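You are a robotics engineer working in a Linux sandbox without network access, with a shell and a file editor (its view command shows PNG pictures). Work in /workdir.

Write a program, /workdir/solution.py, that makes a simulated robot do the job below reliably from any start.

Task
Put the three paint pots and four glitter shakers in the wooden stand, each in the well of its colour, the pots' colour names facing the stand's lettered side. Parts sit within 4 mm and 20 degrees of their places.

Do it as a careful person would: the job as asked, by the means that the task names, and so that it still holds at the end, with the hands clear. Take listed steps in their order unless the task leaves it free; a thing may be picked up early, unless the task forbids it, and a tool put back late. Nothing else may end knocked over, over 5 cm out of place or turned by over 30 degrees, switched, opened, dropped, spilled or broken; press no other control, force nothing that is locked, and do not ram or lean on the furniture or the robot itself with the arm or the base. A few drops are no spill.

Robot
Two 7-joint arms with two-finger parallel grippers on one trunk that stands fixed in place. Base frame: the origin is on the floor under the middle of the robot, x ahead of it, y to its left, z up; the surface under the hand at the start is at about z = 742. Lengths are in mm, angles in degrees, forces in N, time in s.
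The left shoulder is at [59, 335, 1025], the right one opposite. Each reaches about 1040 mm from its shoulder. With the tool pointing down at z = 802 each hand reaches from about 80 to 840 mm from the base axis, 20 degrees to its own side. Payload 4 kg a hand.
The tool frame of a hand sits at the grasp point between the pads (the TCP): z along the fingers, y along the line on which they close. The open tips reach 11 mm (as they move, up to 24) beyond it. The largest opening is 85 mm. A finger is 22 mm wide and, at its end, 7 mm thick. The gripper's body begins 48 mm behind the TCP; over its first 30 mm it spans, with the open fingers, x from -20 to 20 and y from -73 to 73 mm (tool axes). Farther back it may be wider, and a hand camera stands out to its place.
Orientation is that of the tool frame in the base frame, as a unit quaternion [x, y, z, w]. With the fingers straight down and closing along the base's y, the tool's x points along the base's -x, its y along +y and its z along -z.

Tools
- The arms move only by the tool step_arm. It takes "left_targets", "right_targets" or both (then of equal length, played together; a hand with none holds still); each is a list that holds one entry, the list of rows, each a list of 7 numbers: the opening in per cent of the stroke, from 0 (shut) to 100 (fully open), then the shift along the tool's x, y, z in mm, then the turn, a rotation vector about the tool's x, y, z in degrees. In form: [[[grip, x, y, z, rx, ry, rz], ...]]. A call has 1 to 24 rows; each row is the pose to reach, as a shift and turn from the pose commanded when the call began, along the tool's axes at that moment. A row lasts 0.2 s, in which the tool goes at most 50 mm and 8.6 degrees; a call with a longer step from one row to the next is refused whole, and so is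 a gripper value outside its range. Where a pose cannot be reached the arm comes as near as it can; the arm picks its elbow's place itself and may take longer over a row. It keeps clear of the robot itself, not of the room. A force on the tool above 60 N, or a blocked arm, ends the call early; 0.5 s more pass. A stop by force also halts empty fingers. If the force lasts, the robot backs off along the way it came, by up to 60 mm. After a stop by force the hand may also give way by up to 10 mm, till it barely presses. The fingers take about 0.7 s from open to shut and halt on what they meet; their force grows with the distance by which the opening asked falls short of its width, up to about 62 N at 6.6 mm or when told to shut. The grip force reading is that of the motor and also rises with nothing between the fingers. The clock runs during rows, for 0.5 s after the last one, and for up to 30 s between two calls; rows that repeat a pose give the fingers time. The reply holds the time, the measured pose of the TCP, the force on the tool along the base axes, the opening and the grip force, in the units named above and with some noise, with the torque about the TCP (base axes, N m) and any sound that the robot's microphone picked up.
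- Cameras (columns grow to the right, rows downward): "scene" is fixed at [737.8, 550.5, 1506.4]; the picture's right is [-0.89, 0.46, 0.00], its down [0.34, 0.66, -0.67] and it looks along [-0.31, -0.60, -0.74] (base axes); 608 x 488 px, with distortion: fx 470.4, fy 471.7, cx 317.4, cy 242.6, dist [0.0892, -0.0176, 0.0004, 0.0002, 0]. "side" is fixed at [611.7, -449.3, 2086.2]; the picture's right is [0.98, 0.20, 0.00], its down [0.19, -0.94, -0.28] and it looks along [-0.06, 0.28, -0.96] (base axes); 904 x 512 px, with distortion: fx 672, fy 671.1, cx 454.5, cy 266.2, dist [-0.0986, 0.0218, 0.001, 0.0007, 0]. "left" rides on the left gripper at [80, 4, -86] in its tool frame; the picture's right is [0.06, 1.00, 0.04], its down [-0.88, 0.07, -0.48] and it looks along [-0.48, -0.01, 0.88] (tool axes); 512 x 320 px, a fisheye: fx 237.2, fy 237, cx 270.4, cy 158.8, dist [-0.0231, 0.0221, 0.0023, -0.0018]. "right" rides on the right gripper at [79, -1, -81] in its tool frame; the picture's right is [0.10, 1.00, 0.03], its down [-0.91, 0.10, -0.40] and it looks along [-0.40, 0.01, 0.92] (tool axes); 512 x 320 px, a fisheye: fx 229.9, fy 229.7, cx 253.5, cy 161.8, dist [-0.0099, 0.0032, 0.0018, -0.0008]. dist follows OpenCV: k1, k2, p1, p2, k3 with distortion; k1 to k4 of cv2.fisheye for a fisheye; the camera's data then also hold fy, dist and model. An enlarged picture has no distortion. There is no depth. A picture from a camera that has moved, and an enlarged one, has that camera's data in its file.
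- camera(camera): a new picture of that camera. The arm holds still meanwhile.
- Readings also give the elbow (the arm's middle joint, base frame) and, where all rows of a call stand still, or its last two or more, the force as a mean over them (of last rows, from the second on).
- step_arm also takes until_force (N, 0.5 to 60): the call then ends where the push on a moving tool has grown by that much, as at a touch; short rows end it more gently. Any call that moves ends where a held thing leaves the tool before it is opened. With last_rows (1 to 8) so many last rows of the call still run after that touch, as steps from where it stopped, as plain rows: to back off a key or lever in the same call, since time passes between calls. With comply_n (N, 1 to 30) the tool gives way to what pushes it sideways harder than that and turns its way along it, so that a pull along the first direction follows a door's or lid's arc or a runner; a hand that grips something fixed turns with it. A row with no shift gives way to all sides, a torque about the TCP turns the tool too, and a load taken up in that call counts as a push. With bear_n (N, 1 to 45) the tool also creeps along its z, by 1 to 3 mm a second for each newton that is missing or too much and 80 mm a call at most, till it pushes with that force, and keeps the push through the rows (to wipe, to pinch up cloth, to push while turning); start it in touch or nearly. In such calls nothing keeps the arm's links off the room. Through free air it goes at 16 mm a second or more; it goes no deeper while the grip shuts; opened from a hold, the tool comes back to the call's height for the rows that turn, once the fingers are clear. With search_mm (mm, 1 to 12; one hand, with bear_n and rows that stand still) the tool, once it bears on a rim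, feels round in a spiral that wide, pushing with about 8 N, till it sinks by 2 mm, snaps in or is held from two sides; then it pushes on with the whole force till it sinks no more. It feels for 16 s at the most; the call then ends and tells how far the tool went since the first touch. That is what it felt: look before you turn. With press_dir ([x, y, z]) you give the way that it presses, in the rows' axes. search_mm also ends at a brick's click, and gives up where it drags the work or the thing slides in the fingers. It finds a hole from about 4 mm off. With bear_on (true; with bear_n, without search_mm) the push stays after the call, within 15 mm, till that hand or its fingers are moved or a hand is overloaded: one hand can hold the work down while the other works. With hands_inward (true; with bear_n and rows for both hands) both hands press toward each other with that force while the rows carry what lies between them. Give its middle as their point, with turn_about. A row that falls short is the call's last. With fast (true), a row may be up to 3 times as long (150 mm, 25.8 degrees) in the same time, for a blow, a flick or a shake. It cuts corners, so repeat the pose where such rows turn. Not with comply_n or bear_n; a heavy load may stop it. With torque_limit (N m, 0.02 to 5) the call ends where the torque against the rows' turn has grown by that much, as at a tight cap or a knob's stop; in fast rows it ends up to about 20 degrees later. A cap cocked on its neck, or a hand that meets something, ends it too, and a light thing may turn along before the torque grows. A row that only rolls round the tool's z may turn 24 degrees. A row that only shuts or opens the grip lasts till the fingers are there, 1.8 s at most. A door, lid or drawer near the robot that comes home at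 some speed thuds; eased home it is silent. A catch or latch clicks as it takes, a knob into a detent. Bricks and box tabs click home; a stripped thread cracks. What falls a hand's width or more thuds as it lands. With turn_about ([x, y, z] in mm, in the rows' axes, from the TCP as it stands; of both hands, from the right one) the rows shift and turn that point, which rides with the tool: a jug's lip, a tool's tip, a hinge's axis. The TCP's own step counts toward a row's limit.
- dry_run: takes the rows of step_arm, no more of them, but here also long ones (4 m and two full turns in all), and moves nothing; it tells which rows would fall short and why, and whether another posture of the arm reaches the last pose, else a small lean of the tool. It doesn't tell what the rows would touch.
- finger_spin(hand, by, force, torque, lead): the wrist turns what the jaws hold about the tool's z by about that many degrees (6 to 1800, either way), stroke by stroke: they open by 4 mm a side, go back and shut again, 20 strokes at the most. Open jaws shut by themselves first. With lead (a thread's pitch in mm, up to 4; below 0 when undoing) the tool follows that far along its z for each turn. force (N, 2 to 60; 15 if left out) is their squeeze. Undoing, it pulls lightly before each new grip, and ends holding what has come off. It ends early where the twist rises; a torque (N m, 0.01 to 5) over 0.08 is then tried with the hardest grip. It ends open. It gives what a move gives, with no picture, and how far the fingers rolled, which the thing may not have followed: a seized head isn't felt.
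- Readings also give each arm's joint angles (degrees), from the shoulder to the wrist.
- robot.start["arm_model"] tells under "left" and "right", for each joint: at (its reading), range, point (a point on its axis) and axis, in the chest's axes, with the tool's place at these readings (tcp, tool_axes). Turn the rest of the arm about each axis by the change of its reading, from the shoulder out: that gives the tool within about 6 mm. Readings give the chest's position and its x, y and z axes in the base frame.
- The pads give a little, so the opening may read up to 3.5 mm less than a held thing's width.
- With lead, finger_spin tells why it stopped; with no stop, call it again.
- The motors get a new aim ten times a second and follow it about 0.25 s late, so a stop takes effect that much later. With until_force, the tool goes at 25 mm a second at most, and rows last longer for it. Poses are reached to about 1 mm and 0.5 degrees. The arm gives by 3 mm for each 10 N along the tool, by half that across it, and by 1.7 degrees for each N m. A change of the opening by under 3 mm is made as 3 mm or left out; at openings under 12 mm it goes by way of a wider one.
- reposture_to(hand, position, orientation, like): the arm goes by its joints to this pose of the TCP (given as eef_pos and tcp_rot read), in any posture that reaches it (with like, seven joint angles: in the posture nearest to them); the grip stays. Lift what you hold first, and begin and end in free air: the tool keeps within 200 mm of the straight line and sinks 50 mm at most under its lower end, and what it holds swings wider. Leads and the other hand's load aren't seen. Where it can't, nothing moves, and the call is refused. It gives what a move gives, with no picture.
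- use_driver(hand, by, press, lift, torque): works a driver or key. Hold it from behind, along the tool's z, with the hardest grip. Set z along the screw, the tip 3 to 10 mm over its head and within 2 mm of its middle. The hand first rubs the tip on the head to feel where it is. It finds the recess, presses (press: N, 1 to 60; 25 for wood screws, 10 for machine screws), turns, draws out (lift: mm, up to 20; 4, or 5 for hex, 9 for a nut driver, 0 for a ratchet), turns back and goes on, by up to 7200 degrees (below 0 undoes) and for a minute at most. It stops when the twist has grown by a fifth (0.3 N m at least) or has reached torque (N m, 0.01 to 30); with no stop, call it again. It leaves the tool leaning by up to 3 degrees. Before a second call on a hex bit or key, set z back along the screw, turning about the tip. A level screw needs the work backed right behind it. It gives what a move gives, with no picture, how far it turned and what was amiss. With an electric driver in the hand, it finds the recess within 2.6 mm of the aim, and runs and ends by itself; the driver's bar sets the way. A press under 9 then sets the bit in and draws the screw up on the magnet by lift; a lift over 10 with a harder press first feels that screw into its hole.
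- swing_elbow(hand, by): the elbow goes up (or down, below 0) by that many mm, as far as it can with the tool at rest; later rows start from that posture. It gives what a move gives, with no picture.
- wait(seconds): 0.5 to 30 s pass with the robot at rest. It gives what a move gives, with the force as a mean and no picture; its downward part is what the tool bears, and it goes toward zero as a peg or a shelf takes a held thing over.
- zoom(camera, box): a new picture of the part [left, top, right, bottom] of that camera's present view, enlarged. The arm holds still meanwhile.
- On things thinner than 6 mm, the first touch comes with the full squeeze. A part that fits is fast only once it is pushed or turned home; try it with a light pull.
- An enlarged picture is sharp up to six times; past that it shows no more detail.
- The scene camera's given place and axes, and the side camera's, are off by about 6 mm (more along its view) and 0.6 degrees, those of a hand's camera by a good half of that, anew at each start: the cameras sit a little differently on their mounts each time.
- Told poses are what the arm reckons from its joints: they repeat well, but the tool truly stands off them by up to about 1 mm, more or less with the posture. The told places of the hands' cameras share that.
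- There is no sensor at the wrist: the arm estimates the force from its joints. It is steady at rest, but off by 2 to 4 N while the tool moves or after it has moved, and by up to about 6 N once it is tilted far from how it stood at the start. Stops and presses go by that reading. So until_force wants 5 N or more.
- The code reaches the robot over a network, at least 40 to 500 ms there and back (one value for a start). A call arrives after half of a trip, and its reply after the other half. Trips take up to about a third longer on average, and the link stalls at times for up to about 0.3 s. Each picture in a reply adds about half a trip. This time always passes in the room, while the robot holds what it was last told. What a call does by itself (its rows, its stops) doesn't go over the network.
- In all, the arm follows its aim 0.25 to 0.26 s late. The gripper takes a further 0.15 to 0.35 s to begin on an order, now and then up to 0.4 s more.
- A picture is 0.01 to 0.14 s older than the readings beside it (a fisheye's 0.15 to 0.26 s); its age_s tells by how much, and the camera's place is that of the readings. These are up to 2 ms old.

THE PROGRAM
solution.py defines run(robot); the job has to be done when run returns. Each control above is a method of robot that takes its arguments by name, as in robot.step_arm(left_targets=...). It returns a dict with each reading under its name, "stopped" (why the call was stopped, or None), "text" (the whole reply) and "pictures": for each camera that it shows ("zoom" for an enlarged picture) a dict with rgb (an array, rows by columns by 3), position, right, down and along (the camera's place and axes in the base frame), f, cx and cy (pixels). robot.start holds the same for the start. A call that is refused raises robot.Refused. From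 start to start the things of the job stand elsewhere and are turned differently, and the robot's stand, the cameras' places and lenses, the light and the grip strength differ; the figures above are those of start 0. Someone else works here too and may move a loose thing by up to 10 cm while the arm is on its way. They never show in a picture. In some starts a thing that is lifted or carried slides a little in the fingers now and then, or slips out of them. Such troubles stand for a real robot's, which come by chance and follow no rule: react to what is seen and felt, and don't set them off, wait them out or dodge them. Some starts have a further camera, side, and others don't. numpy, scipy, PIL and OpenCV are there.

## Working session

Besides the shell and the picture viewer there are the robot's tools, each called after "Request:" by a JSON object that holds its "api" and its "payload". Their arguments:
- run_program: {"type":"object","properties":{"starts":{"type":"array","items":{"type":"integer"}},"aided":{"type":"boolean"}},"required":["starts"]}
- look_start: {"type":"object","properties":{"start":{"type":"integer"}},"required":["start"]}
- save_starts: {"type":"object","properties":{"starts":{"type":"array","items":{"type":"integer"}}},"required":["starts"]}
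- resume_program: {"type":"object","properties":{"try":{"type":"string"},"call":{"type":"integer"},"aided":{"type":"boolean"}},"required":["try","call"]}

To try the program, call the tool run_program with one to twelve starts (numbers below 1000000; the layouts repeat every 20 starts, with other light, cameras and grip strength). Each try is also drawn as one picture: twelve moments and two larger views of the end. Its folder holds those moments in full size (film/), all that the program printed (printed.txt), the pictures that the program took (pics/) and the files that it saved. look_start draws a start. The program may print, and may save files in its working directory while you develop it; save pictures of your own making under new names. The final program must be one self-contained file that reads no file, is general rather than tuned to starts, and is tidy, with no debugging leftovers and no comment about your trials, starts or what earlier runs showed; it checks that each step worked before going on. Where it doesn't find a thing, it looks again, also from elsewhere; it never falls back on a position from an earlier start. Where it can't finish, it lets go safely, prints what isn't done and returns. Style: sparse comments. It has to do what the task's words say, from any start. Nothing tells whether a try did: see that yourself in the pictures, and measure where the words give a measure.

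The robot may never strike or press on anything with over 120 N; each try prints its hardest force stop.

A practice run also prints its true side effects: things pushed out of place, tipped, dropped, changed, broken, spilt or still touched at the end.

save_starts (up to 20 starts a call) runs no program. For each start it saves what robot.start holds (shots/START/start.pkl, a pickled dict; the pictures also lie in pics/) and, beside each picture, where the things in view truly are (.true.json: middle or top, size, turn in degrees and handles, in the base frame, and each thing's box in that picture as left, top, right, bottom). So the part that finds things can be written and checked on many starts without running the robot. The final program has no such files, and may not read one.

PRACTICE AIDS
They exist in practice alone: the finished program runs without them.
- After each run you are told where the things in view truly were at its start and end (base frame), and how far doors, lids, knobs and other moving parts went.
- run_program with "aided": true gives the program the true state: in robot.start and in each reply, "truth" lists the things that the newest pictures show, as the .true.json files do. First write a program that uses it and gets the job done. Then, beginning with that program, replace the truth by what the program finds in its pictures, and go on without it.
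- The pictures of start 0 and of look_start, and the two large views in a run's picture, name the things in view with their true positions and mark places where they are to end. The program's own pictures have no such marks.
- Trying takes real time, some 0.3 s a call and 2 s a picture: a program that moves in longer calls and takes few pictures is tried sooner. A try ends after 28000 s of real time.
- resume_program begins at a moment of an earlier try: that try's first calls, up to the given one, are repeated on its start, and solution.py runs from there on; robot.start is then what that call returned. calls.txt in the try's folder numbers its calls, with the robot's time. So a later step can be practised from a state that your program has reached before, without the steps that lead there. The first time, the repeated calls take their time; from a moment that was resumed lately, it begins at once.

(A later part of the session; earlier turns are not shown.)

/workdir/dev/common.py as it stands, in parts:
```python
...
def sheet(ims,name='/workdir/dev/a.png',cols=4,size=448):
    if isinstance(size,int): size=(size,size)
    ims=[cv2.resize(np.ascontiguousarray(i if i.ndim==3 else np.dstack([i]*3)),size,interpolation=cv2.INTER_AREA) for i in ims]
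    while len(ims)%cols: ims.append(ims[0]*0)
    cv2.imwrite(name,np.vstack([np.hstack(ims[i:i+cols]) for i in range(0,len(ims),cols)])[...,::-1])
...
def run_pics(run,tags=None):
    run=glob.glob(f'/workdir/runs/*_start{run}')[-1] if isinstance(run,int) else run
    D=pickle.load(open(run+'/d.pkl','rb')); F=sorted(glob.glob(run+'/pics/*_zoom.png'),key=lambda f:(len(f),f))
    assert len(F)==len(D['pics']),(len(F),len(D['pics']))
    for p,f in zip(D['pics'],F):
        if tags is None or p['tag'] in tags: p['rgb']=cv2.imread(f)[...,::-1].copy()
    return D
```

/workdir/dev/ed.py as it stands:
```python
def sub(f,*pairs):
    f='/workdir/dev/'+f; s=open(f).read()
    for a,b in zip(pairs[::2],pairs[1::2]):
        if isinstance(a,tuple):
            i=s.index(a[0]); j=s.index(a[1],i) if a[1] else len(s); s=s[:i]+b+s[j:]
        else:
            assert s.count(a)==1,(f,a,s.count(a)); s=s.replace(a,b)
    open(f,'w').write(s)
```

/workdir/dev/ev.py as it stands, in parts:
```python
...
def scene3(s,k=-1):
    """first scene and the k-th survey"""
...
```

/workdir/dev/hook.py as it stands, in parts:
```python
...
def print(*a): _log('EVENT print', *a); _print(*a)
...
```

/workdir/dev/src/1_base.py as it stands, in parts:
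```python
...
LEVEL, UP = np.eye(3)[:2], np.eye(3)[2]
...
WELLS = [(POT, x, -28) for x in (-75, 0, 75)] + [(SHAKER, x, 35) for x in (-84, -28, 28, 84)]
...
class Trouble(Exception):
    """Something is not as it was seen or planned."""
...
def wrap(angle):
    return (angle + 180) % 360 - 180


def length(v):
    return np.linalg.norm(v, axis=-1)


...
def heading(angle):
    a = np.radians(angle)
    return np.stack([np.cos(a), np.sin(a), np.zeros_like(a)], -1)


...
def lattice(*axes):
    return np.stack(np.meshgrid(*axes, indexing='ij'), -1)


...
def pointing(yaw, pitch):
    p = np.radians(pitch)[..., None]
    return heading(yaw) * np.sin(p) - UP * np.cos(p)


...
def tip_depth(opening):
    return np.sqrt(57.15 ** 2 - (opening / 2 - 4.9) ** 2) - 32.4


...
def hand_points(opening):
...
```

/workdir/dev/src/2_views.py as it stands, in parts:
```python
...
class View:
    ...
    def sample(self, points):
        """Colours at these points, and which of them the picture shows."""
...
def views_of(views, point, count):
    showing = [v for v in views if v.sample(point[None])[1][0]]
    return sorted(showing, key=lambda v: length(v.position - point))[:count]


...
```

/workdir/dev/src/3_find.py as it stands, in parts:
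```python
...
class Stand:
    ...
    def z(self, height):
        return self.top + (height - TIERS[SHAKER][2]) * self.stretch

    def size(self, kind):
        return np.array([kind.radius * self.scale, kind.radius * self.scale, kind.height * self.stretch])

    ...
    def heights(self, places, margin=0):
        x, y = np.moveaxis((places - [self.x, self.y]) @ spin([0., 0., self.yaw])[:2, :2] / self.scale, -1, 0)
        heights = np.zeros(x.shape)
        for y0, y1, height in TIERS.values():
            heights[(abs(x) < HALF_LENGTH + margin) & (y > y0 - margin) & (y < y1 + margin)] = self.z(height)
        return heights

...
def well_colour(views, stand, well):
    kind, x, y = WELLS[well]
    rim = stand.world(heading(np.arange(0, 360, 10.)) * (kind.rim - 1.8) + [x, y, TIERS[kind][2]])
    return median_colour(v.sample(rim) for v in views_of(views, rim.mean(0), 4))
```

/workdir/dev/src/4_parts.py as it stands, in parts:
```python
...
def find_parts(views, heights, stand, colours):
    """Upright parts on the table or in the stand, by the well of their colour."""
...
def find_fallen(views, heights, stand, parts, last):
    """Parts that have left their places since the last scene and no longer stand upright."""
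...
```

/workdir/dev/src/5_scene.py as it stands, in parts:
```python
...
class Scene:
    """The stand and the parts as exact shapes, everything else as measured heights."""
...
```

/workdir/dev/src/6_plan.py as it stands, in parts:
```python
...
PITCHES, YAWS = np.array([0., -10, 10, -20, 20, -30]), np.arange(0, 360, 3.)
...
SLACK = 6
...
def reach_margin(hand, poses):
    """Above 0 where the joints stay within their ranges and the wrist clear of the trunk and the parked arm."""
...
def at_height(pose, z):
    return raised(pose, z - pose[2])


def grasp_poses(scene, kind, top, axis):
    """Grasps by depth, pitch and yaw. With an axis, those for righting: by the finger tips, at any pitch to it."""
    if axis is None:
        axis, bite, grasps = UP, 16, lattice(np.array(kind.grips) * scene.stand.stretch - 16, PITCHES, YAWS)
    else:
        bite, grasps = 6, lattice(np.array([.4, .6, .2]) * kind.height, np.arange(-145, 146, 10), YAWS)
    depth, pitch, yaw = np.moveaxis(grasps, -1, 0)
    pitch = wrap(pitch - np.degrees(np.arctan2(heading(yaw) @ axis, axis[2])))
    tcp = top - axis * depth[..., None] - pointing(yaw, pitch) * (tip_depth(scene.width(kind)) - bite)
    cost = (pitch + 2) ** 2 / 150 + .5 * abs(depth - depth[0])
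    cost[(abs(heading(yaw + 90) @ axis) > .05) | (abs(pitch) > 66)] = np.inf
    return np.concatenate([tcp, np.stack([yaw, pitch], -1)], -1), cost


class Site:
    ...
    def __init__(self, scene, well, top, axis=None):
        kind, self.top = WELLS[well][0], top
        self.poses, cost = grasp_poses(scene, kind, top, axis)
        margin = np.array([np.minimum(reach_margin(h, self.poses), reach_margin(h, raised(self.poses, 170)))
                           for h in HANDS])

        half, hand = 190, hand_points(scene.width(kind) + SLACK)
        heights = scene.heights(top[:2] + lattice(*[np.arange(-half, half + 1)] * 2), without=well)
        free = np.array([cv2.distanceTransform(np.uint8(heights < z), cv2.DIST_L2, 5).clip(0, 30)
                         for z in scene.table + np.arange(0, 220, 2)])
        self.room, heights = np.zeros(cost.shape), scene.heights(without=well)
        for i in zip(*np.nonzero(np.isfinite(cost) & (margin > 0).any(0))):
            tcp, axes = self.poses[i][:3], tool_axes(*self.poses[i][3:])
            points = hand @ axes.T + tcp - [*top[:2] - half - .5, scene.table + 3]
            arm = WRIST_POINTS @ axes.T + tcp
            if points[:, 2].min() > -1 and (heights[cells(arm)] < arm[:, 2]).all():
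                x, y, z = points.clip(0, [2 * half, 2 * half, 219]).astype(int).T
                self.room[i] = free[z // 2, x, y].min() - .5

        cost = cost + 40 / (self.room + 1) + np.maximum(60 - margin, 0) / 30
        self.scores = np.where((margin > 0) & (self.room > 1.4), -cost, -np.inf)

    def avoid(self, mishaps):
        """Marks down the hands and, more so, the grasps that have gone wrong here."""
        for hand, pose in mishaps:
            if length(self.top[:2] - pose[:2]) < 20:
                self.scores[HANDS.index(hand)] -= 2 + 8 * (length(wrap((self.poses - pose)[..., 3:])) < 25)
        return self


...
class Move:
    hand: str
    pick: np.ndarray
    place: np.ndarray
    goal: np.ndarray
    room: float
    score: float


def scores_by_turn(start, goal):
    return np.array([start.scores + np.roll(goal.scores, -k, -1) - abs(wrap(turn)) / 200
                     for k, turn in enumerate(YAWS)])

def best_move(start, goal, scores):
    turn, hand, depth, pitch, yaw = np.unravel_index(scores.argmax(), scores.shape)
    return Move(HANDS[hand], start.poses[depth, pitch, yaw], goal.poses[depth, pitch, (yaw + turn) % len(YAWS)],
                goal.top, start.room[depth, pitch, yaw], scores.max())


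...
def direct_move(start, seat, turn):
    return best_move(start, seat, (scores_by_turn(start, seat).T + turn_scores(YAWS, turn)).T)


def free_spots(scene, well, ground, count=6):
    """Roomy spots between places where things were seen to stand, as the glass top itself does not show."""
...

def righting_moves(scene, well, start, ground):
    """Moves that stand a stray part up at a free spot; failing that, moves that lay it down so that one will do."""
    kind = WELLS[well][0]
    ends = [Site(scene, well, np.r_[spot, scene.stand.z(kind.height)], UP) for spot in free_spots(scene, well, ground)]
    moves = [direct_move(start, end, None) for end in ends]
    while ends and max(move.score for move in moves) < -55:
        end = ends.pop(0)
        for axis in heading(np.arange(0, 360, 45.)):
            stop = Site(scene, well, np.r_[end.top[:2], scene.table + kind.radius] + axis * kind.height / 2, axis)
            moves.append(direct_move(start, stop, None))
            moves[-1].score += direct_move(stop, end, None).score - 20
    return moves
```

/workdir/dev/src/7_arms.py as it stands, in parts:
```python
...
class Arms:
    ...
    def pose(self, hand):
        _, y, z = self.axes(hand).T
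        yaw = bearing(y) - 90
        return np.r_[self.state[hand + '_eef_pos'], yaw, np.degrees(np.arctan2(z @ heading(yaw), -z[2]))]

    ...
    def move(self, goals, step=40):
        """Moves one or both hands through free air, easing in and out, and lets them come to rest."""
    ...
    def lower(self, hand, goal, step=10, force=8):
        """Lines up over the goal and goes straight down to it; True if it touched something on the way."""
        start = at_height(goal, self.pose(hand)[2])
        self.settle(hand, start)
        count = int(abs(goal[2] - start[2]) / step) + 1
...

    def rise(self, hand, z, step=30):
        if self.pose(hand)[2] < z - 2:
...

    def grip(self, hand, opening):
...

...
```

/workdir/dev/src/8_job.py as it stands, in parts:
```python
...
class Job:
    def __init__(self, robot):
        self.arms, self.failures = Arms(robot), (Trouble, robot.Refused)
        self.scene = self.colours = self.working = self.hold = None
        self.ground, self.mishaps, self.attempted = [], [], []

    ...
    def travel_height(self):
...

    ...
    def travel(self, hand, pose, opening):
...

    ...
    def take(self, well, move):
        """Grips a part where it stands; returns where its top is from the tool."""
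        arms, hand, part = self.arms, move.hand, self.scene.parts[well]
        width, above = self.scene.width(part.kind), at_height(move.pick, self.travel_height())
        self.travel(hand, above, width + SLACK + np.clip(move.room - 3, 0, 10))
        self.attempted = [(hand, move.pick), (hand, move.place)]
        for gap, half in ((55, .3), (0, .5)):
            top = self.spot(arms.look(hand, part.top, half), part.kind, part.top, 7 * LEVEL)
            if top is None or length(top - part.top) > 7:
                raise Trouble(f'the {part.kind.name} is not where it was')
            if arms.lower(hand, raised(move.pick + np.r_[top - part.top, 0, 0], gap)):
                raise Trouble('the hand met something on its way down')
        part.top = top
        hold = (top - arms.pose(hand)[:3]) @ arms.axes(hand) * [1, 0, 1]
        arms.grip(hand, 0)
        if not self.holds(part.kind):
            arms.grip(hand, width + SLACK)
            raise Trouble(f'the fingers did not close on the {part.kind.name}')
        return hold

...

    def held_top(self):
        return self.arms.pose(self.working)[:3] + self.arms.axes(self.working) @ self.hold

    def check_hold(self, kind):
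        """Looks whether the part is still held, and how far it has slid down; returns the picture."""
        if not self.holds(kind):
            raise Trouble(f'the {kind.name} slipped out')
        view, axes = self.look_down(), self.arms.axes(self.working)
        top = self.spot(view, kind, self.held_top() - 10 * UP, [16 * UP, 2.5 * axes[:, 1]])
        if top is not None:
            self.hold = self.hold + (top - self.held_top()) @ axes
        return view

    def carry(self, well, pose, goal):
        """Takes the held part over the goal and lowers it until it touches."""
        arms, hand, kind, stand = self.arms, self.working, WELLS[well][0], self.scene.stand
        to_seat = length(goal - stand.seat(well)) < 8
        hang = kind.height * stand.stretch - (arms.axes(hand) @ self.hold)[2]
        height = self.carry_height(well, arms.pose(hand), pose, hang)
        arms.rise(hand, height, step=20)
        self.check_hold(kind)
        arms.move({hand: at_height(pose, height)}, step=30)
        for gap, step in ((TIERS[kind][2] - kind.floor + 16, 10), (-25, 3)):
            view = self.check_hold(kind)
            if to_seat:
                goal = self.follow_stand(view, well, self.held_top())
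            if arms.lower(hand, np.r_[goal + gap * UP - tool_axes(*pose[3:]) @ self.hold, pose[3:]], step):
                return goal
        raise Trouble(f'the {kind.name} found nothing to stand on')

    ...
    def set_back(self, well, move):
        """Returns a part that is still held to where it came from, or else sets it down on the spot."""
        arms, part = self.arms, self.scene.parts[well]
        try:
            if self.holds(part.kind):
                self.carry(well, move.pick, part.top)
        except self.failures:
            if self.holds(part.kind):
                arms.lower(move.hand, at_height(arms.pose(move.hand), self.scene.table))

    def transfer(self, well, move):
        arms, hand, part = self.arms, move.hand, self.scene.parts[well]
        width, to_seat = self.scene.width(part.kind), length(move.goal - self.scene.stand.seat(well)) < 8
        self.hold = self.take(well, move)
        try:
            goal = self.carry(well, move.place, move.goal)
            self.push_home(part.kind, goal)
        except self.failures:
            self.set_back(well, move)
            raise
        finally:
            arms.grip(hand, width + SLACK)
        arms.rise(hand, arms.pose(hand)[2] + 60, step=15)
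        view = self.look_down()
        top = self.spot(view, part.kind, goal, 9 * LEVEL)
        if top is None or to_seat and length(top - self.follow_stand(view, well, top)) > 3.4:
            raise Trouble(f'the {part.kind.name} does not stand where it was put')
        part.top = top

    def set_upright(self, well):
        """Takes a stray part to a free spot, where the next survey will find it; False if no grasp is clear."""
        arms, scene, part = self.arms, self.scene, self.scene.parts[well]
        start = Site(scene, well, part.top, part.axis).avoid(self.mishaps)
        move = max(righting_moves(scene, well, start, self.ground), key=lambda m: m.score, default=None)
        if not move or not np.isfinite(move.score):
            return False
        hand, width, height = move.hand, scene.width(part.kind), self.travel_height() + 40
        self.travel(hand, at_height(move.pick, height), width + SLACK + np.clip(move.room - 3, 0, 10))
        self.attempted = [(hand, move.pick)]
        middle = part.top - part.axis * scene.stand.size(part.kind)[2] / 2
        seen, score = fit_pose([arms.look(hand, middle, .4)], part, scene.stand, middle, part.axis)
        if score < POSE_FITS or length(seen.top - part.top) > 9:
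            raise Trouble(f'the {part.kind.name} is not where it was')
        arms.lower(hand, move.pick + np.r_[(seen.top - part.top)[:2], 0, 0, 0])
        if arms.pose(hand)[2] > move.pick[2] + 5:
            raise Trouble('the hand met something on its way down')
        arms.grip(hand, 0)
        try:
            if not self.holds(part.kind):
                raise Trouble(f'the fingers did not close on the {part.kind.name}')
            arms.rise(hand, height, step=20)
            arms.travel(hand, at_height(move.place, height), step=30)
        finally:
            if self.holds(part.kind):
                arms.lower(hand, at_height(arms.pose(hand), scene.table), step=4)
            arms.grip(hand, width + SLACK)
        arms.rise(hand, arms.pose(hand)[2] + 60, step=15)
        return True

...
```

Request:
{"api": "run_program", "payload": {"starts": [342,343,352,347,348,359], "aided": true}}

```text
start 342: the program ran to its end; ended at 1636 s after 998 calls; force stops 0; side effects: glitter black was dropped, not set down; picture: runs/016_start342/film.png
truly, at the start (base frame, mm): paint stand middle [593.0, 8.0, 767.0], turned -83.0 degrees; pot of red paint middle [716.0, 348.0, 767.0], turned 102.0 degrees; pot of white paint middle [362.0, -83.0, 767.0], turned 178.0 degrees; pot of purple paint middle [508.0, -274.0, 767.0], turned -152.0 degrees; gold glitter shaker middle [610.0, 478.0, 781.0], turned 160.0 degrees; teal glitter shaker middle [601.0, 284.0, 781.0], turned 91.0 degrees; pink glitter shaker middle [484.0, -12.0, 781.0], turned 93.0 degrees; black glitter shaker middle [549.0, -195.0, 781.0], turned 13.0 degrees; mixing beaker middle [438.0, 410.0, 792.0], turned 97.0 degrees; pot lid middle [362.0, -83.0, 790.0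], turned 178.0 degrees; bottle cap middle [623.0, -210.0, 859.0], turned -96.0 degrees; bottle cap middle [652.0, -142.0, 859.0], turned -85.0 degrees; bottle cap middle [584.0, -298.0, 859.0], turned -41.0 degrees; wooden stirring stick middle [633.0, 224.0, 819.0], turned -10.0 degrees; pot lid middle [508.0, -274.0, 790.0], turned -152.0 degrees; bottle of orange paint middle [623.0, -210.0, 804.0], turned -96.0 degrees
truly, at the end (base frame, mm): paint stand middle [593.0, 8.0, 767.0], turned -83.0 degrees; pot of red paint middle [556.0, 80.0, 775.0], turned -85.0 degrees; pot of white paint middle [565.0, 4.0, 775.0], turned -83.0 degrees; pot of purple paint middle [574.0, -69.0, 775.0], turned -79.0 degrees; gold glitter shaker middle [617.0, 96.0, 807.0], turned 160.0 degrees; teal glitter shaker middle [625.0, 40.0, 807.0], turned 91.0 degrees; pink glitter shaker middle [631.0, -15.0, 807.0], turned 125.0 degrees; black glitter shaker middle [598.0, -150.0, 759.0], turned -35.0 degrees; mixing beaker middle [438.0, 410.0, 792.0], turned 97.0 degrees; bottle cap middle [584.0, -298.0, 859.0], turned -41.0 degrees; turntable plate middle [658.0, -426.0, 791.0], turned to -0.0 degrees (shut 0.0, open 360.0); bottle of yellow paint middle [584.0, -298.0, 804.0], turned -41.0 degrees; used-up paint tub middle [639.0, -584.0, 757.0], turned 24.0 degrees; painting turntable middle [658.0, -426.0, 763.0], turned -41.0 degrees; bottle cap middle [698.0, -276.0, 859.0], turned -103.0 degrees; bottle cap middle [623.0, -210.0, 859.0], turned -96.0 degrees
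truly, parts that move: turntable plate turns from 0 (shut) to 360 (open) degrees: -0 at the start, -0 to -0 on the way, -0 at the end
Looking again: the pot slipped out
Looking again: the shaker slipped out
Not done: the shaker for well 4 from the left of its row.

start 343: the program ran to its end; ended at 1001 s after 556 calls; force stops 0; side effects: none; picture: runs/016_start343/film.png
truly, at the start (base frame, mm): paint stand middle [564.0, -121.0, 769.0], turned -87.0 degrees; pot of red paint middle [354.0, -307.0, 769.0], turned -107.0 degrees; pot of white paint middle [371.0, -437.0, 769.0], turned -167.0 degrees; pot of purple paint middle [619.0, 363.0, 769.0], turned 11.0 degrees; gold glitter shaker middle [494.0, -307.0, 783.0], turned -42.0 degrees; teal glitter shaker middle [548.0, -489.0, 783.0], turned 53.0 degrees; pink glitter shaker middle [571.0, 218.0, 783.0], turned 53.0 degrees; black glitter shaker middle [718.0, 235.0, 783.0], turned -167.0 degrees; bottle cap middle [538.0, -410.0, 861.0], turned -38.0 degrees; bottle cap middle [622.0, -353.0, 861.0], turned -69.0 degrees; bottle of yellow paint middle [538.0, -410.0, 805.0], turned -38.0 degrees; bottle cap middle [650.0, -282.0, 861.0], turned -142.0 degrees; bottle cap middle [697.0, -383.0, 861.0], turned -70.0 degrees; bottle of orange paint middle [622.0, -353.0, 805.0], turned -69.0 degrees; pot lid middle [371.0, -437.0, 791.0], turned -167.0 degrees; wooden stirring stick middle [548.0, 94.0, 819.0], turned 22.0 degrees
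truly, at the end (base frame, mm): paint stand middle [564.0, -121.0, 769.0], turned -87.0 degrees; pot of red paint middle [531.0, -47.0, 777.0], turned -89.0 degrees; pot of white paint middle [536.0, -122.0, 777.0], turned -85.0 degrees; pot of purple paint middle [542.0, -197.0, 777.0], turned -89.0 degrees; gold glitter shaker middle [594.0, -36.0, 809.0], turned -43.0 degrees; teal glitter shaker middle [598.0, -92.0, 809.0], turned 53.0 degrees; pink glitter shaker middle [602.0, -147.0, 809.0], turned 9.0 degrees; black glitter shaker middle [605.0, -203.0, 809.0], turned -167.0 degrees; bottle cap middle [538.0, -410.0, 861.0], turned -38.0 degrees; bottle of yellow paint middle [538.0, -410.0, 805.0], turned -38.0 degrees; bottle cap middle [622.0, -353.0, 861.0], turned -69.0 degrees; turntable plate middle [600.0, -613.0, 793.0], turned to -0.0 degrees (shut 0.0, open 360.0); bottle cap middle [697.0, -383.0, 861.0], turned -70.0 degrees; bottle of orange paint middle [622.0, -353.0, 805.0], turned -69.0 degrees; bottle cap middle [650.0, -282.0, 861.0], turned -142.0 degrees; painting turntable middle [600.0, -613.0, 765.0], turned -54.0 degrees
truly, parts that move: turntable plate turns from 0 (shut) to 360 (open) degrees: -0 at the start, -0 to -0 on the way, -0 at the end
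Looking again: the pot slipped out
Looking again: the shaker slipped out

start 352: the program ran to its end; ended at 1050 s after 516 calls; force stops 0; side effects: none; picture: runs/016_start352/film.png
truly, at the start (base frame, mm): paint stand middle [609.0, -122.0, 719.0], turned -86.0 degrees; pot of red paint middle [436.0, -384.0, 719.0], turned -170.0 degrees; pot of white paint middle [467.0, -117.0, 719.0], turned -6.0 degrees; pot of purple paint middle [691.0, 156.0, 719.0], turned 117.0 degrees; pink glitter shaker middle [611.0, 250.0, 732.0], turned 52.0 degrees; gold glitter shaker middle [439.0, -60.0, 732.0], turned -95.0 degrees; teal glitter shaker middle [464.0, -203.0, 732.0], turned -32.0 degrees; black glitter shaker middle [576.0, 151.0, 732.0], turned -147.0 degrees; bottle cap middle [588.0, -345.0, 805.0], turned -84.0 degrees; bottle cap middle [657.0, -272.0, 805.0], turned -99.0 degrees; bottle cap middle [575.0, -416.0, 805.0], turned -73.0 degrees; bottle cap middle [692.0, -365.0, 805.0], turned -120.0 degrees; bottle of orange paint middle [588.0, -345.0, 753.0], turned -84.0 degrees; bottle of green paint middle [657.0, -272.0, 753.0], turned -99.0 degrees; bottle of yellow paint middle [575.0, -416.0, 753.0], turned -73.0 degrees; bottle of blue paint middle [692.0, -365.0, 753.0], turned -120.0 degrees
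truly, at the end (base frame, mm): paint stand middle [609.0, -122.0, 719.0], turned -86.0 degrees; pot of red paint middle [579.0, -54.0, 727.0], turned -89.0 degrees; pot of white paint middle [583.0, -123.0, 727.0], turned -87.0 degrees; pot of purple paint middle [588.0, -193.0, 727.0], turned -83.0 degrees; pink glitter shaker middle [637.0, -42.0, 756.0], turned 52.0 degrees; gold glitter shaker middle [640.0, -93.0, 756.0], turned -17.0 degrees; teal glitter shaker middle [642.0, -147.0, 756.0], turned -31.0 degrees; black glitter shaker middle [645.0, -198.0, 756.0], turned 153.0 degrees; bottle cap middle [575.0, -416.0, 805.0], turned -73.0 degrees; bottle cap middle [588.0, -345.0, 805.0], turned -84.0 degrees; mixing beaker middle [411.0, -543.0, 742.0], turned -154.0 degrees; bottle of yellow paint middle [575.0, -416.0, 753.0], turned -73.0 degrees; bottle cap middle [692.0, -365.0, 805.0], turned -120.0 degrees; bottle of orange paint middle [588.0, -345.0, 753.0], turned -84.0 degrees; bottle cap middle [657.0, -272.0, 805.0], turned -99.0 degrees; turntable plate middle [681.0, -573.0, 740.0], turned to 0.0 degrees (shut 0.0, open 360.0)
truly, parts that move: turntable plate turns from 0 (shut) to 360 (open) degrees: 0 at the start, 0 to 0 on the way, 0 at the end
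Looking again: the pot slipped out
Looking again: the shaker slipped out

start 347: the program ran to its end; ended at 1590 s after 687 calls; force stops 0; side effects: none; picture: runs/016_start347/film.png
truly, at the start (base frame, mm): paint stand middle [661.0, 73.0, 767.0], turned -78.0 degrees; pot of red paint middle [646.0, 392.0, 767.0], turned -71.0 degrees; pot of white paint middle [503.0, -32.0, 767.0], turned 16.0 degrees; pot of purple paint middle [762.0, 382.0, 767.0], turned -145.0 degrees; gold glitter shaker middle [655.0, -309.0, 780.0], turned 130.0 degrees; pink glitter shaker middle [556.0, -225.0, 780.0], turned -69.0 degrees; teal glitter shaker middle [602.0, 507.0, 780.0], turned 169.0 degrees; black glitter shaker middle [535.0, 53.0, 780.0], turned -145.0 degrees; pot lid middle [503.0, -32.0, 788.0], turned 16.0 degrees; mixing beaker middle [477.0, 334.0, 794.0], turned 168.0 degrees; wooden stirring stick middle [635.0, 280.0, 815.0], turned 60.0 degrees; bottle cap middle [747.0, -129.0, 861.0], turned -127.0 degrees; bottle cap middle [744.0, -214.0, 861.0], turned -119.0 degrees; brush jar middle [649.0, 284.0, 799.0], turned 52.0 degrees; bottle cap middle [783.0, -60.0, 861.0], turned -131.0 degrees; bottle of orange paint middle [747.0, -129.0, 805.0], turned -127.0 degrees
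truly, at the end (base frame, mm): paint stand middle [661.0, 73.0, 767.0], turned -78.0 degrees; pot of red paint middle [616.0, 144.0, 774.0], turned -80.0 degrees; pot of white paint middle [632.0, 67.0, 774.0], turned -76.0 degrees; pot of purple paint middle [650.0, -10.0, 774.0], turned -76.0 degrees; gold glitter shaker middle [679.0, 167.0, 804.0], turned 135.0 degrees; pink glitter shaker middle [691.0, 110.0, 804.0], turned -81.0 degrees; teal glitter shaker middle [704.0, 52.0, 804.0], turned 165.0 degrees; black glitter shaker middle [716.0, -5.0, 804.0], turned 154.0 degrees; mixing beaker middle [477.0, 334.0, 794.0], turned 168.0 degrees; wooden stirring stick middle [635.0, 280.0, 815.0], turned 60.0 degrees; brush jar middle [649.0, 284.0, 799.0], turned 52.0 degrees; used-up paint tub middle [748.0, -517.0, 759.0], turned 26.0 degrees; turntable plate middle [774.0, -391.0, 793.0], turned to -0.0 degrees (shut 0.0, open 360.0); sponge middle [772.0, 577.0, 760.0]; bottle cap middle [744.0, -214.0, 861.0], turned -119.0 degrees; painting turntable middle [774.0, -391.0, 764.0], turned 53.0 degrees
truly, parts that move: turntable plate turns from 0 (shut) to 360 (open) degrees: -0 at the start, -0 to -0 on the way, -0 at the end
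Looking again: the pot slipped out
Looking again: the shaker slipped out
Looking again: a move was stopped: stopped in row 8 (right hand): the held thing left the tool; the commanded pose is now the measured one

start 348: the program ran to its end; ended at 1724 s after 1007 calls; force stops 0; side effects: pot purple/cap was dropped, not set down; glitter teal was dropped, not set down; picture: runs/016_start348/film.png
truly, at the start (base frame, mm): paint stand middle [652.0, -12.0, 768.0], turned -77.0 degrees; pot of red paint middle [628.0, -370.0, 768.0], turned 11.0 degrees; pot of white paint middle [456.0, -19.0, 768.0], turned 168.0 degrees; pot of purple paint middle [732.0, 350.0, 768.0], turned 79.0 degrees; teal glitter shaker middle [770.0, 250.0, 782.0], turned 164.0 degrees; gold glitter shaker middle [453.0, -250.0, 782.0], turned -86.0 degrees; pink glitter shaker middle [637.0, 271.0, 782.0], turned -82.0 degrees; black glitter shaker middle [501.0, -392.0, 782.0], turned -31.0 degrees; pot lid middle [456.0, -19.0, 791.0], turned 168.0 degrees; bottle cap middle [618.0, -286.0, 860.0], turned -109.0 degrees; wooden stirring stick middle [634.0, 181.0, 813.0], turned 51.0 degrees; bottle cap middle [720.0, -167.0, 860.0], turned -51.0 degrees; bottle cap middle [695.0, -247.0, 860.0], turned -108.0 degrees; brush jar middle [648.0, 182.0, 797.0], turned 43.0 degrees; bottle of yellow paint middle [618.0, -286.0, 805.0], turned -109.0 degrees; pot lid middle [732.0, 350.0, 791.0], turned 79.0 degrees
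truly, at the end (base frame, mm): paint stand middle [652.0, -12.0, 768.0], turned -77.0 degrees; pot of red paint middle [609.0, 54.0, 776.0], turned -81.0 degrees; pot of white paint middle [625.0, -18.0, 776.0], turned -78.0 degrees; pot of purple paint middle [641.0, -92.0, 776.0], turned -79.0 degrees; teal glitter shaker middle [704.0, 240.0, 759.0], turned 99.0 degrees; gold glitter shaker middle [680.0, 22.0, 808.0], turned -86.0 degrees; pink glitter shaker middle [693.0, -32.0, 808.0], turned -82.0 degrees; black glitter shaker middle [706.0, -87.0, 808.0], turned -30.0 degrees; bottle cap middle [618.0, -286.0, 860.0], turned -109.0 degrees; bottle of yellow paint middle [618.0, -286.0, 805.0], turned -109.0 degrees; used-up paint tub middle [681.0, -620.0, 758.0], turned 22.0 degrees; bottle cap middle [695.0, -247.0, 860.0], turned -108.0 degrees; turntable plate middle [751.0, -441.0, 791.0], turned to -0.0 degrees (shut 0.0, open 360.0); painting turntable middle [751.0, -441.0, 764.0], turned -34.0 degrees; painting rag middle [731.0, 633.0, 745.0], its own corners [[649.0, 519.0, 744.0], [731.0, 645.0, 747.0], [819.0, 724.0, 745.0], [637.0, 708.0, 745.0]], 80% lying open; bottle of orange paint middle [695.0, -247.0, 805.0], turned -108.0 degrees
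truly, parts that move: turntable plate turns from 0 (shut) to 360 (open) degrees: -0 at the start, -0 to -0 on the way, -0 at the end
Looking again: the pot slipped out
Looking again: the shaker slipped out
Not done: the shaker for well 1 from the left of its row.

start 359: the program ran to its end; ended at 1086 s after 505 calls; force stops 0; side effects: none; picture: runs/016_start359/film.png
truly, at the start (base frame, mm): paint stand middle [579.0, -123.0, 763.0], turned -82.0 degrees; pot of red paint middle [399.0, -458.0, 763.0], turned -65.0 degrees; pot of white paint middle [756.0, 178.0, 763.0], turned 92.0 degrees; pot of purple paint middle [637.0, 362.0, 763.0], turned 117.0 degrees; gold glitter shaker middle [484.0, -285.0, 777.0], turned -58.0 degrees; pink glitter shaker middle [591.0, 251.0, 777.0], turned 56.0 degrees; teal glitter shaker middle [434.0, -97.0, 777.0], turned 118.0 degrees; black glitter shaker middle [434.0, -348.0, 777.0], turned -61.0 degrees; bottle cap middle [566.0, -321.0, 855.0], turned -123.0 degrees; bottle cap middle [541.0, -386.0, 855.0], turned -80.0 degrees; bottle cap middle [633.0, -275.0, 855.0], turned -126.0 degrees; wooden stirring stick middle [572.0, 71.0, 816.0], turned -7.0 degrees; brush jar middle [582.0, 58.0, 799.0], turned -15.0 degrees; bottle cap middle [665.0, -355.0, 855.0], turned -79.0 degrees; bottle of orange paint middle [566.0, -321.0, 800.0], turned -123.0 degrees; bottle of yellow paint middle [541.0, -386.0, 800.0], turned -80.0 degrees
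truly, at the end (base frame, mm): paint stand middle [579.0, -123.0, 763.0], turned -82.0 degrees; pot of red paint middle [540.0, -52.0, 771.0], turned -82.0 degrees; pot of white paint middle [552.0, -126.0, 771.0], turned -82.0 degrees; pot of purple paint middle [561.0, -201.0, 771.0], turned -88.0 degrees; gold glitter shaker middle [602.0, -36.0, 803.0], turned -77.0 degrees; pink glitter shaker middle [610.0, -91.0, 803.0], turned 55.0 degrees; teal glitter shaker middle [617.0, -146.0, 803.0], turned 101.0 degrees; black glitter shaker middle [625.0, -201.0, 803.0], turned -72.0 degrees; bottle cap middle [541.0, -386.0, 855.0], turned -80.0 degrees; mixing beaker middle [457.0, 440.0, 788.0], turned -96.0 degrees; bottle cap middle [566.0, -321.0, 855.0], turned -123.0 degrees; bottle of yellow paint middle [541.0, -386.0, 800.0], turned -80.0 degrees; bottle cap middle [665.0, -355.0, 855.0], turned -79.0 degrees; turntable plate middle [596.0, -599.0, 787.0], turned to -0.0 degrees (shut 0.0, open 360.0); bottle of orange paint middle [566.0, -321.0, 800.0], turned -123.0 degrees; bottle cap middle [633.0, -275.0, 855.0], turned -126.0 degrees
truly, parts that move: turntable plate turns from 0 (shut) to 360 (open) degrees: -0 at the start, -0 to -0 on the way, -0 at the end
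Looking again: the pot slipped out
Looking again: the shaker slipped out
```

```bash
cd /workdir/dev; cp -r src src_bak2; for s in 342 343 352 347 348 359; do echo == $s; grep -E "EVENT (POSE|RIGHT)" ../runs/016_start$s/log.txt | sed -e "s/EVENT //; s/  */ /g; s/\.[0-9] / /g" | cut -c1-100 | awk '{k=$1 $2; if ($NF=="-inf") {if (c[k]++<1) print} else if ($1=="POSE") print $1,$3,$4,$5,$6,$7,$8; else print}' | paste - -; done; python3 - <<'E'
from ed import sub
sub('src/6_plan.py',
('def grasp_poses','''        margin = np.array([np.minimum(reach_margin(h, self.poses)'''),'''def grasp_poses(scene, kind, top, axis, by_ends):
    """Grasps by depth, pitch and yaw. With an axis, those for righting: by the finger tips, at any pitch to it."""
    height = scene.stand.size(kind)[2]
    width, shares = (height, [.5]) if by_ends else (scene.width(kind), [.4, .6, .2])
    if axis is None:
        axis, bite, grasps = UP, 16, lattice(np.array(kind.grips) * scene.stand.stretch - 16, PITCHES, YAWS)
    else:
        bite, grasps = 6, lattice(np.array(shares) * height, np.arange(-145, 146, 10), YAWS)
    depth, pitch, yaw = np.moveaxis(grasps, -1, 0)
    if not by_ends:
        pitch = wrap(pitch - np.degrees(np.arctan2(heading(yaw) @ axis, axis[2])))
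    tcp = top - axis * depth[..., None] - pointing(yaw, pitch) * (tip_depth(width) - bite)
    skew = length(np.cross(heading(yaw + 90), axis)) if by_ends else abs(heading(yaw + 90) @ axis)
    cost = (pitch + 2) ** 2 / 150 + .5 * abs(depth - depth[0])
    cost[(skew > .05) | (abs(pitch) > 66) | (width > 81)] = np.inf
    return np.concatenate([tcp, np.stack([yaw, pitch], -1)], -1), width, cost


class Site:
    """All grasps of a part whose top is at one place, scored by hand, depth, pitch and yaw."""

    def __init__(self, scene, well, top, axis=None, by_ends=False):
        self.top = top
        self.poses, self.width, cost = grasp_poses(scene, WELLS[well][0], top, axis, by_ends)
''',
"hand_points(scene.width(kind) + SLACK)","hand_points(self.width + SLACK)",
'''    goal: np.ndarray
    room: float
    score: float
''','''    goal: np.ndarray
    width: float
    room: float
    score: float

    def opening(self):
        return self.width + SLACK + np.clip(self.room - 3, 0, 10)
''',
"goal.top, start.room[","goal.top, start.width, start.room[",
('def righting_moves',''),'''def righting_moves(scene, well, ground, mishaps):
    """Moves that stand a stray part up at a free spot; failing that, moves that lay it down so that one will do."""
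    part, (radius, _, height) = scene.parts[well], scene.stand.size(WELLS[well][0])
    starts = [Site(scene, well, part.top, part.axis, by_ends).avoid(mishaps) for by_ends in (False, True)]
    goals = [Site(scene, well, np.r_[spot, scene.table + height], UP) for spot in free_spots(scene, well, ground)]
    moves = [direct_move(starts[0], goal, None) for goal in goals]
    by_ends = bool(starts[1].scores.max() > starts[0].scores.max() + 12)
    while goals and np.isfinite(starts[by_ends].scores.max()) and max(move.score for move in moves) < -55:
        goal = goals.pop(0)
        for axis in heading(np.arange(0, 360, 45.)):
            top = np.r_[goal.top[:2], scene.table + radius] + axis * height / 2
            moves.append(direct_move(starts[by_ends], Site(scene, well, top, axis, by_ends), None))
            moves[-1].score += direct_move(Site(scene, well, top, axis), goal, None).score - 20
    return moves


''')
sub('src/8_job.py',
'''        width, above = self.scene.width(part.kind), at_height(move.pick, self.travel_height())
        self.travel(hand, above, width + SLACK + np.clip(move.room - 3, 0, 10))
''','''        self.travel(hand, at_height(move.pick, self.travel_height()), move.opening())
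''',
('''        arms.grip(hand, 0)
        if not self.holds(part.kind):
            arms.grip''','''    def held_top'''),'''        self.close_on(part, move)
        return hold

    def close_on(self, part, move):
        self.gripped = move.width
        self.arms.grip(move.hand, 0)
        if not self.holds():
            self.let_go()
            raise Trouble(f'the fingers did not close on the {part.kind.name}')

    def holds(self):
        return abs(self.arms.width(self.working) - self.gripped) < 5.5

    def let_go(self):
        self.arms.grip(self.working, self.gripped + SLACK)

''',
"if not self.holds(kind):","if not self.holds():",
'''            if self.holds(part.kind):
                self.carry(''','''            if self.holds():
                self.carry(''',
'''            if self.holds(part.kind):
                arms.lower(move.hand''','''            if self.holds():
                arms.lower(move.hand''',
"width, to_seat = self.scene.width(part.kind), length(","to_seat = length(",
'''        finally:
            arms.grip(hand, width + SLACK)''','''        finally:
            self.let_go()''',
"self.working = self.hold = None","self.working = self.hold = self.gripped = None",
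('''        start = Site(scene, well, part.top, part.axis)''','''        if not move or not np.isfinite(move.score):
            return False'''),'''        move = max(righting_moves(scene, well, self.ground, self.mishaps), key=lambda m: m.score, default=None)
''',
('''        hand, width, height = move.hand''','''        self.attempted = [(hand, move.pick)]
'''),'''        hand, height = move.hand, self.travel_height() + 40
        self.travel(hand, at_height(move.pick, height), move.opening())
''',
('''        arms.grip(hand, 0)
        try:''','''        arms.rise(hand, arms.pose(hand)[2] + 60, step=15)
        return True'''),'''        self.close_on(part, move)
        try:
            arms.rise(hand, height, step=20)
            arms.travel(hand, at_height(move.place, height), step=30)
        finally:
            if self.holds():
                arms.lower(hand, at_height(arms.pose(hand), scene.table), step=4)
            self.let_go()
''')
E
cat > t30.py <<'E'
from ev import *
ims=[]
for s,k,ws in ((342,4,[6]),(348,4,[3]),(300,1,[6]),(301,1,[2,3])):
    sc,V,H,st,T,T0=scene3(s,k); col=[well_colour(sc.views,sc.stand,w) for w in range(7)]; P=find_parts(V,H,st,col)
    last=copy(sc); last.known={w:sc.known[w] for w in ws}; last.parts={w:p for w,p in P.items() if w not in ws}; P.update(find_fallen(V,H,st,P,last)); sn=Scene(V,H,st,P,sc)
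    for w in ws:
        if w not in P: print(s,w,'missing'); continue
        q=P[w]; S=[Site(sn,w,q.top,q.axis,e) for e in (False,True)]; print(s,w,q.top,q.axis,[(x.scores.max().round(1),x.room.max().round(1)) for x in S])
        c=q.top-q.axis*st.size(q.kind)[2]/2; v=views_of(V,c,1)[0]; pts=c+lattice(np.arange(100,-100,-.67),np.arange(100,-100,-.67),[0])[:,:,0]
        ims+= [np.uint8((v.sample(pts)[0]/16)**2),cv2.applyColorMap(np.uint8(np.clip((sn.heights(pts[...,:2])-st.z(0)+10)*1.7,0,255)),cv2.COLORMAP_TURBO)[...,::-1]]
sheet(ims,cols=4,size=280)
E
python3 t30.py
```

```text
== 342
RIGHT 0 left [692 422 782 291. 35. ] [372 -77 781 36. -55. ] 6.89 -35.58	POSE [1 1 0. ] 0.72 [696
RIGHT 6 left [ 586 -142 748. 0. 125. ] [ 392 -40. 774 0. -145. ] 0.00 -inf	
== 343
RIGHT 5 left [607 189 777 141. -25. ] [ 402. -170 777 90. -25. ] 4.50 -83.80	POSE [-0 -0 0. ] 1.00 [619
RIGHT 5 right [ 399 -206 774 93. 45. ] [ 444. -285 803 90. -45. ] 29.50 -32.01	POSE [ 1. -0 0. ] 1.01
== 352
RIGHT 4 left [369 -56 728 354. 25. ] [ 455 -336 744 78. -65. ] 19.70 -36.67	POSE [ 0 -1 0. ] 0.71
== 347
RIGHT 6 right [520. -58. 776 138. 35. ] [ 517 -102 795 126. -55. ] 27.86 -30.99	POSE [ 0 -0 0. ] 0.71
RIGHT 6 right [ 534 -194 774 99. 45. ] [ 546 -179 797 99. -45. ] 29.50 -29.68	POSE [ 0 -0 0. ] 0.60
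RIGHT 6 right [ 567 -332 774 99. 45. ] [ 546 -179 797 99. -45. ] 29.50 -29.68	POSE [ 1 -1 0. ] 0.66
== 348
RIGHT 3 left [711 239. 769 0. -55. ] [ 466 -146. 775 0. -145. ] 0.00 -inf	
== 359
RIGHT 5 left [443 -20. 767 261. 45. ] [589 249 797 237. -45. ] 14.09 -32.81	POSE [-0 -0 0. ] 0.84 [440.Traceback (most recent call last):
  File "/workdir/dev/t30.py", line 4, in <module>
    sc,V,H,st,T,T0=scene3(s,k); col=[well_colour(sc.views,sc.stand,w) for w in range(7)]; P=find_parts(V,H,st,col)
                   ~~~~~~^^^^^
  File "/workdir/dev/ev.py", line 36, in scene3
    D,cal,T,sc=scene2(s); S=[p for p in D['pics'] if p['tag']=='survey']; k%=len(S)//36; S=S[36*k:36*k+36]
               ~~~~~~^^^
  File "/workdir/dev/ev.py", line 28, in scene2
    D,V,cal,H,T=dataset(s,tags); f=f'/workdir/dev/sc_{s}.pkl'
                ~~~~~~~^^^^^^^^
  File "/workdir/dev/ev.py", line 14, in dataset
    cal=calibrate(V)
  File "<string>", line 207, in calibrate
ev.Trouble: the pictures show too little detail
```

View /workdir/dev/a.png

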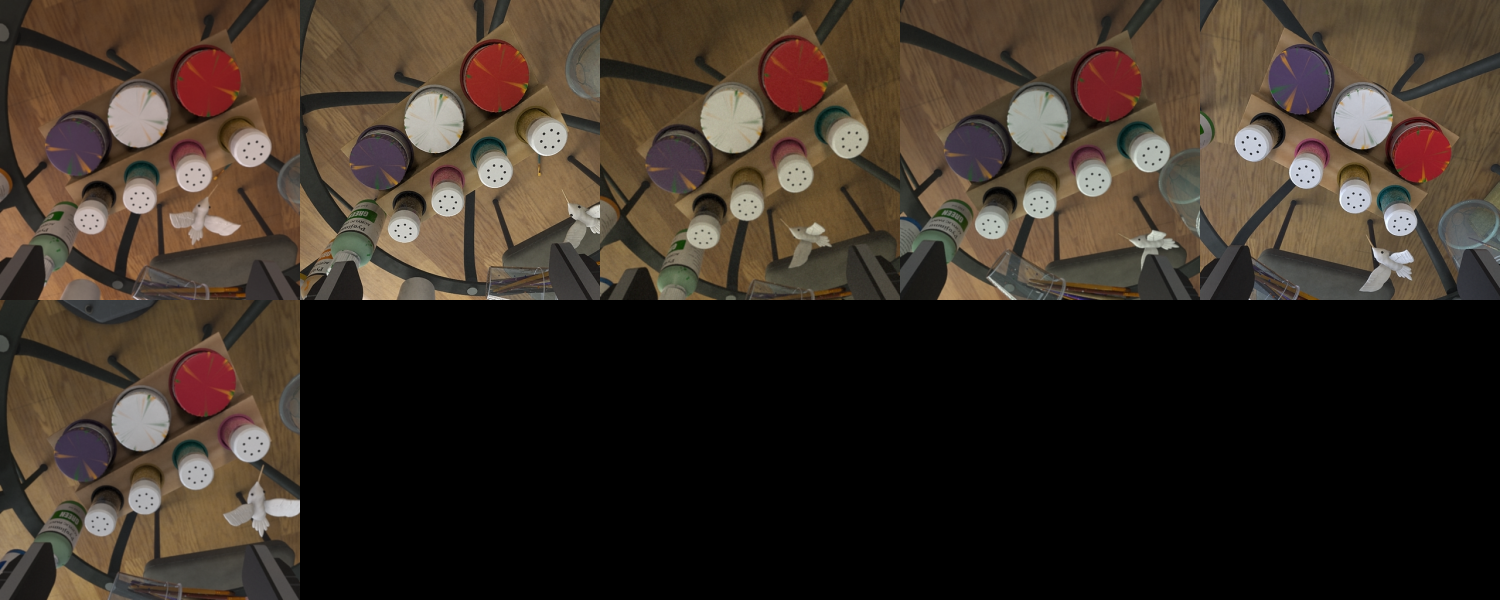

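```bash
cd /workdir/dev; sed -i "s/        if tags is None or/        p['tag']=p['tag'].replace('stereo_pairs','survey')\n        if tags is None or/" common.py; grep -A13 "EVENT RIGHT" ../runs/016_start347/log.txt | sed 's/  */ /g' | cut -c1-140 | head -30; grep "FALLEN" ../runs/016_start347/log.txt | sed 's/  */ /g' | cut -c1-60; python3 t30.py
```

```text
EVENT RIGHT 6 right [520. -58. 776.4 138. 35. ] [ 517.6 -102.4 795.4 126. -55. ] 27.86 -30.99
 move r 24 [ 637.6 -140.7 985.7 -200.2 1.8] [ 16 46 -3 48 1 87 -39] [-1.1 -0.4 1. ] 50.00 935.10 
 move r 6 [ 652.1 -177. 990.5 -221.9 0.1] [ 15 45 1 49 -1 86 -56] [ 0.7 -0.2 1.9] 50.00 937.40 
 move r 9 [ 520.2 -58.2 990.5 -222. 34.8] [ 10 47 -10 56 -22 95 -59] [ 0.7 -2.5 0.1] 50.00 940.10 
EVENT POSE 181 [ 0.9 -0.7 0. ] 0.71 [508.2 -46.2 762.1] [508.0, -49.0, 761.0]
 move r 3 [ 520.9 -59. 990.4 -222. 34.7] [ 10 47 -10 56 -22 95 -59] [ 1.5 -2. 0.7] 50.00 942.50 
 <genexpr> r 22 [ 520.1 -58.3 775.6 -222.1 35.1] [ 9 62 -11 68 -21 72 -48] [ 0.8 -1.9 0.6] 50.00 952.10 
 grip r 2 [ 520.2 -58.3 776.1 -222.1 35.1] [ 9 62 -11 68 -21 72 -48] [ 0.9 -2. 1.3] 34.00 954.30 
 move r 15 [ 520.7 -58.1 990.6 -222.1 35.1] [ 10 47 -11 56 -22 95 -59] [ 2.3 -3.1 -0.2] 34.00 958.30 
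 move r 10 [ 653.3 -177.3 990.6 -222.2 0. ] [ 15 45 1 48 -1 86 -56] [-1. 1.1 0.1] 34.00 961.40 
 move r 18 [ 368.8 102.5 990.3 -233.9 0.3] [ 54 33 -1 72 0 76 -108] [ 1.3 -1.5 0.5] 34.00 965.90 
 move r 13 [ 517.3 -102.8 991. -233.8 -55.1] [ 66 41 20 85 42 76 -121] [-3.4 3.3 1.6] 34.00 969.50 
 <genexpr> r 24 [ 517.8 -102.9 946.6 -233.9 -55.3] [ 66 45 20 87 42 72 -125] [-4.2 4.1 0.4] 0.00 972.60 stopped in row 12 (right hand): the 
 grip r 2 [ 517.8 -103. 946.4 -233.8 -55.1] [ 66 45 20 87 42 72 -125] [-4.5 4.1 0.5] 40.10 974.60 
--
EVENT RIGHT 6 right [ 534.7 -194.4 774.5 99. 45. ] [ 546.1 -179.8 797.8 99. -45. ] 29.50 -29.68
 move r 4 [ 521.1 103.2 1000.4 -17.4 15. ] [ 35 47 -38 53 42 85 97] [-1.1 1.2 0.9] 85.10 1121.30 
 move r 20 [ 469.9 -500.3 1060.3 -100.1 0.2] [-38 20 -22 81 8 80 96] [-1.3 0.9 1. ] 85.10 1126.20 
 move r 24 [ 568.8 -409.9 990.1 -261.2 -0.1] [ -3 30 10 76 -5 74 -68] [ 1.2 0.3 -0.2] 49.20 1132.20 
 move r 2 [ 568.7 -409.9 990.1 -261.1 -0.1] [ -3 30 10 76 -5 74 -68] [ 1.2 0.4 -0.1] 49.20 1133.60 
 move r 11 [ 534.8 -194.8 990.7 -260.9 44.8] [-12 36 -5 85 -41 79 -58] [ 3.9 -2.1 0.6] 49.20 1136.80 
EVENT POSE 221 [ 0.2 -0.7 0. ] 0.60 [ 532.2 -175.1 762.1] [532.0, -179.0, 761.0]
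 <genexpr> r 22 [ 534.5 -194.7 774.7 -260.8 45.2] [-14 57 -7 92 -44 58 -39] [ 2.8 -1.5 2.2] 49.20 1147.20 
 grip r 2 [ 534.4 -194.7 774.7 -260.9 45.2] [-14 57 -7 92 -44 58 -39] [ 2.9 -1.5 2. ] 34.40 1149.20 
 move r 15 [ 534.4 -195. 990.3 -260.8 45.2] [-13 36 -6 85 -40 79 -58] [ 1.1 -3.8 -1.5] 34.40 1153.20 
 move r 12 [ 569.2 -411.7 990.9 -260.9 0.1] [ -3 30 10 76 -6 74 -67] [-1.1 0.1 -0.7] 34.40 1156.60 
 move r 20 [ 546.4 -235.3 990.6 -260.9 -0.1] [ 16 28 9 80 -4 72 -88] [0.1 0. 0.2] 15.20 1158.90 stopped in row 8 (right hand): the held thin
EVENT time_s: 1158.9 | right joints allow a turn about the tool's z of: [130.0, -310.0] | heard: thud | stopped in row 8 (right hand): the h
 grip r 2 [ 546.2 -235.2 990.7 -260.9 -0. ] [ 16 28 9 80 -4 72 -88] [ 0. -0.3 -0.3] 40.10 1161.00 
--
EVENT FALLEN 6 [536.4 -71.4 762.1] 90.00 -40.14 {'name': 'bl
EVENT FALLEN 6 [ 536.2 -213.2 762.1] 90.00 -83.82 {'name': '
EVENT FALLEN 6 [ 571. -351.5 762.1] 90.00 -80.25 {'name': 'b
342 6 missing
348 3 [666.71 234.32 759.73] [-0.99 -0.14  0.  ] [(np.float64(-inf), np.float64(0.0)), (np.float64(-28.3), np.float64(2.7))]
300 6 [ 690.98 -259.8   757.65] [-0.78  0.62  0.  ] [(np.float64(-inf), np.float64(0.0)), (np.float64(-inf), np.float64(0.0))]
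301 2 [484.88 -34.81 773.49] [-0.88 -0.47  0.  ] [(np.float64(-1.4), np.float64(29.5)), (np.float64(-inf), np.float64(0.0))]
301 3 [728.06 136.68 759.53] [ 0.87 -0.49  0.  ] [(np.float64(-inf), np.float64(0.0)), (np.float64(-inf), np.float64(0.0))]
```

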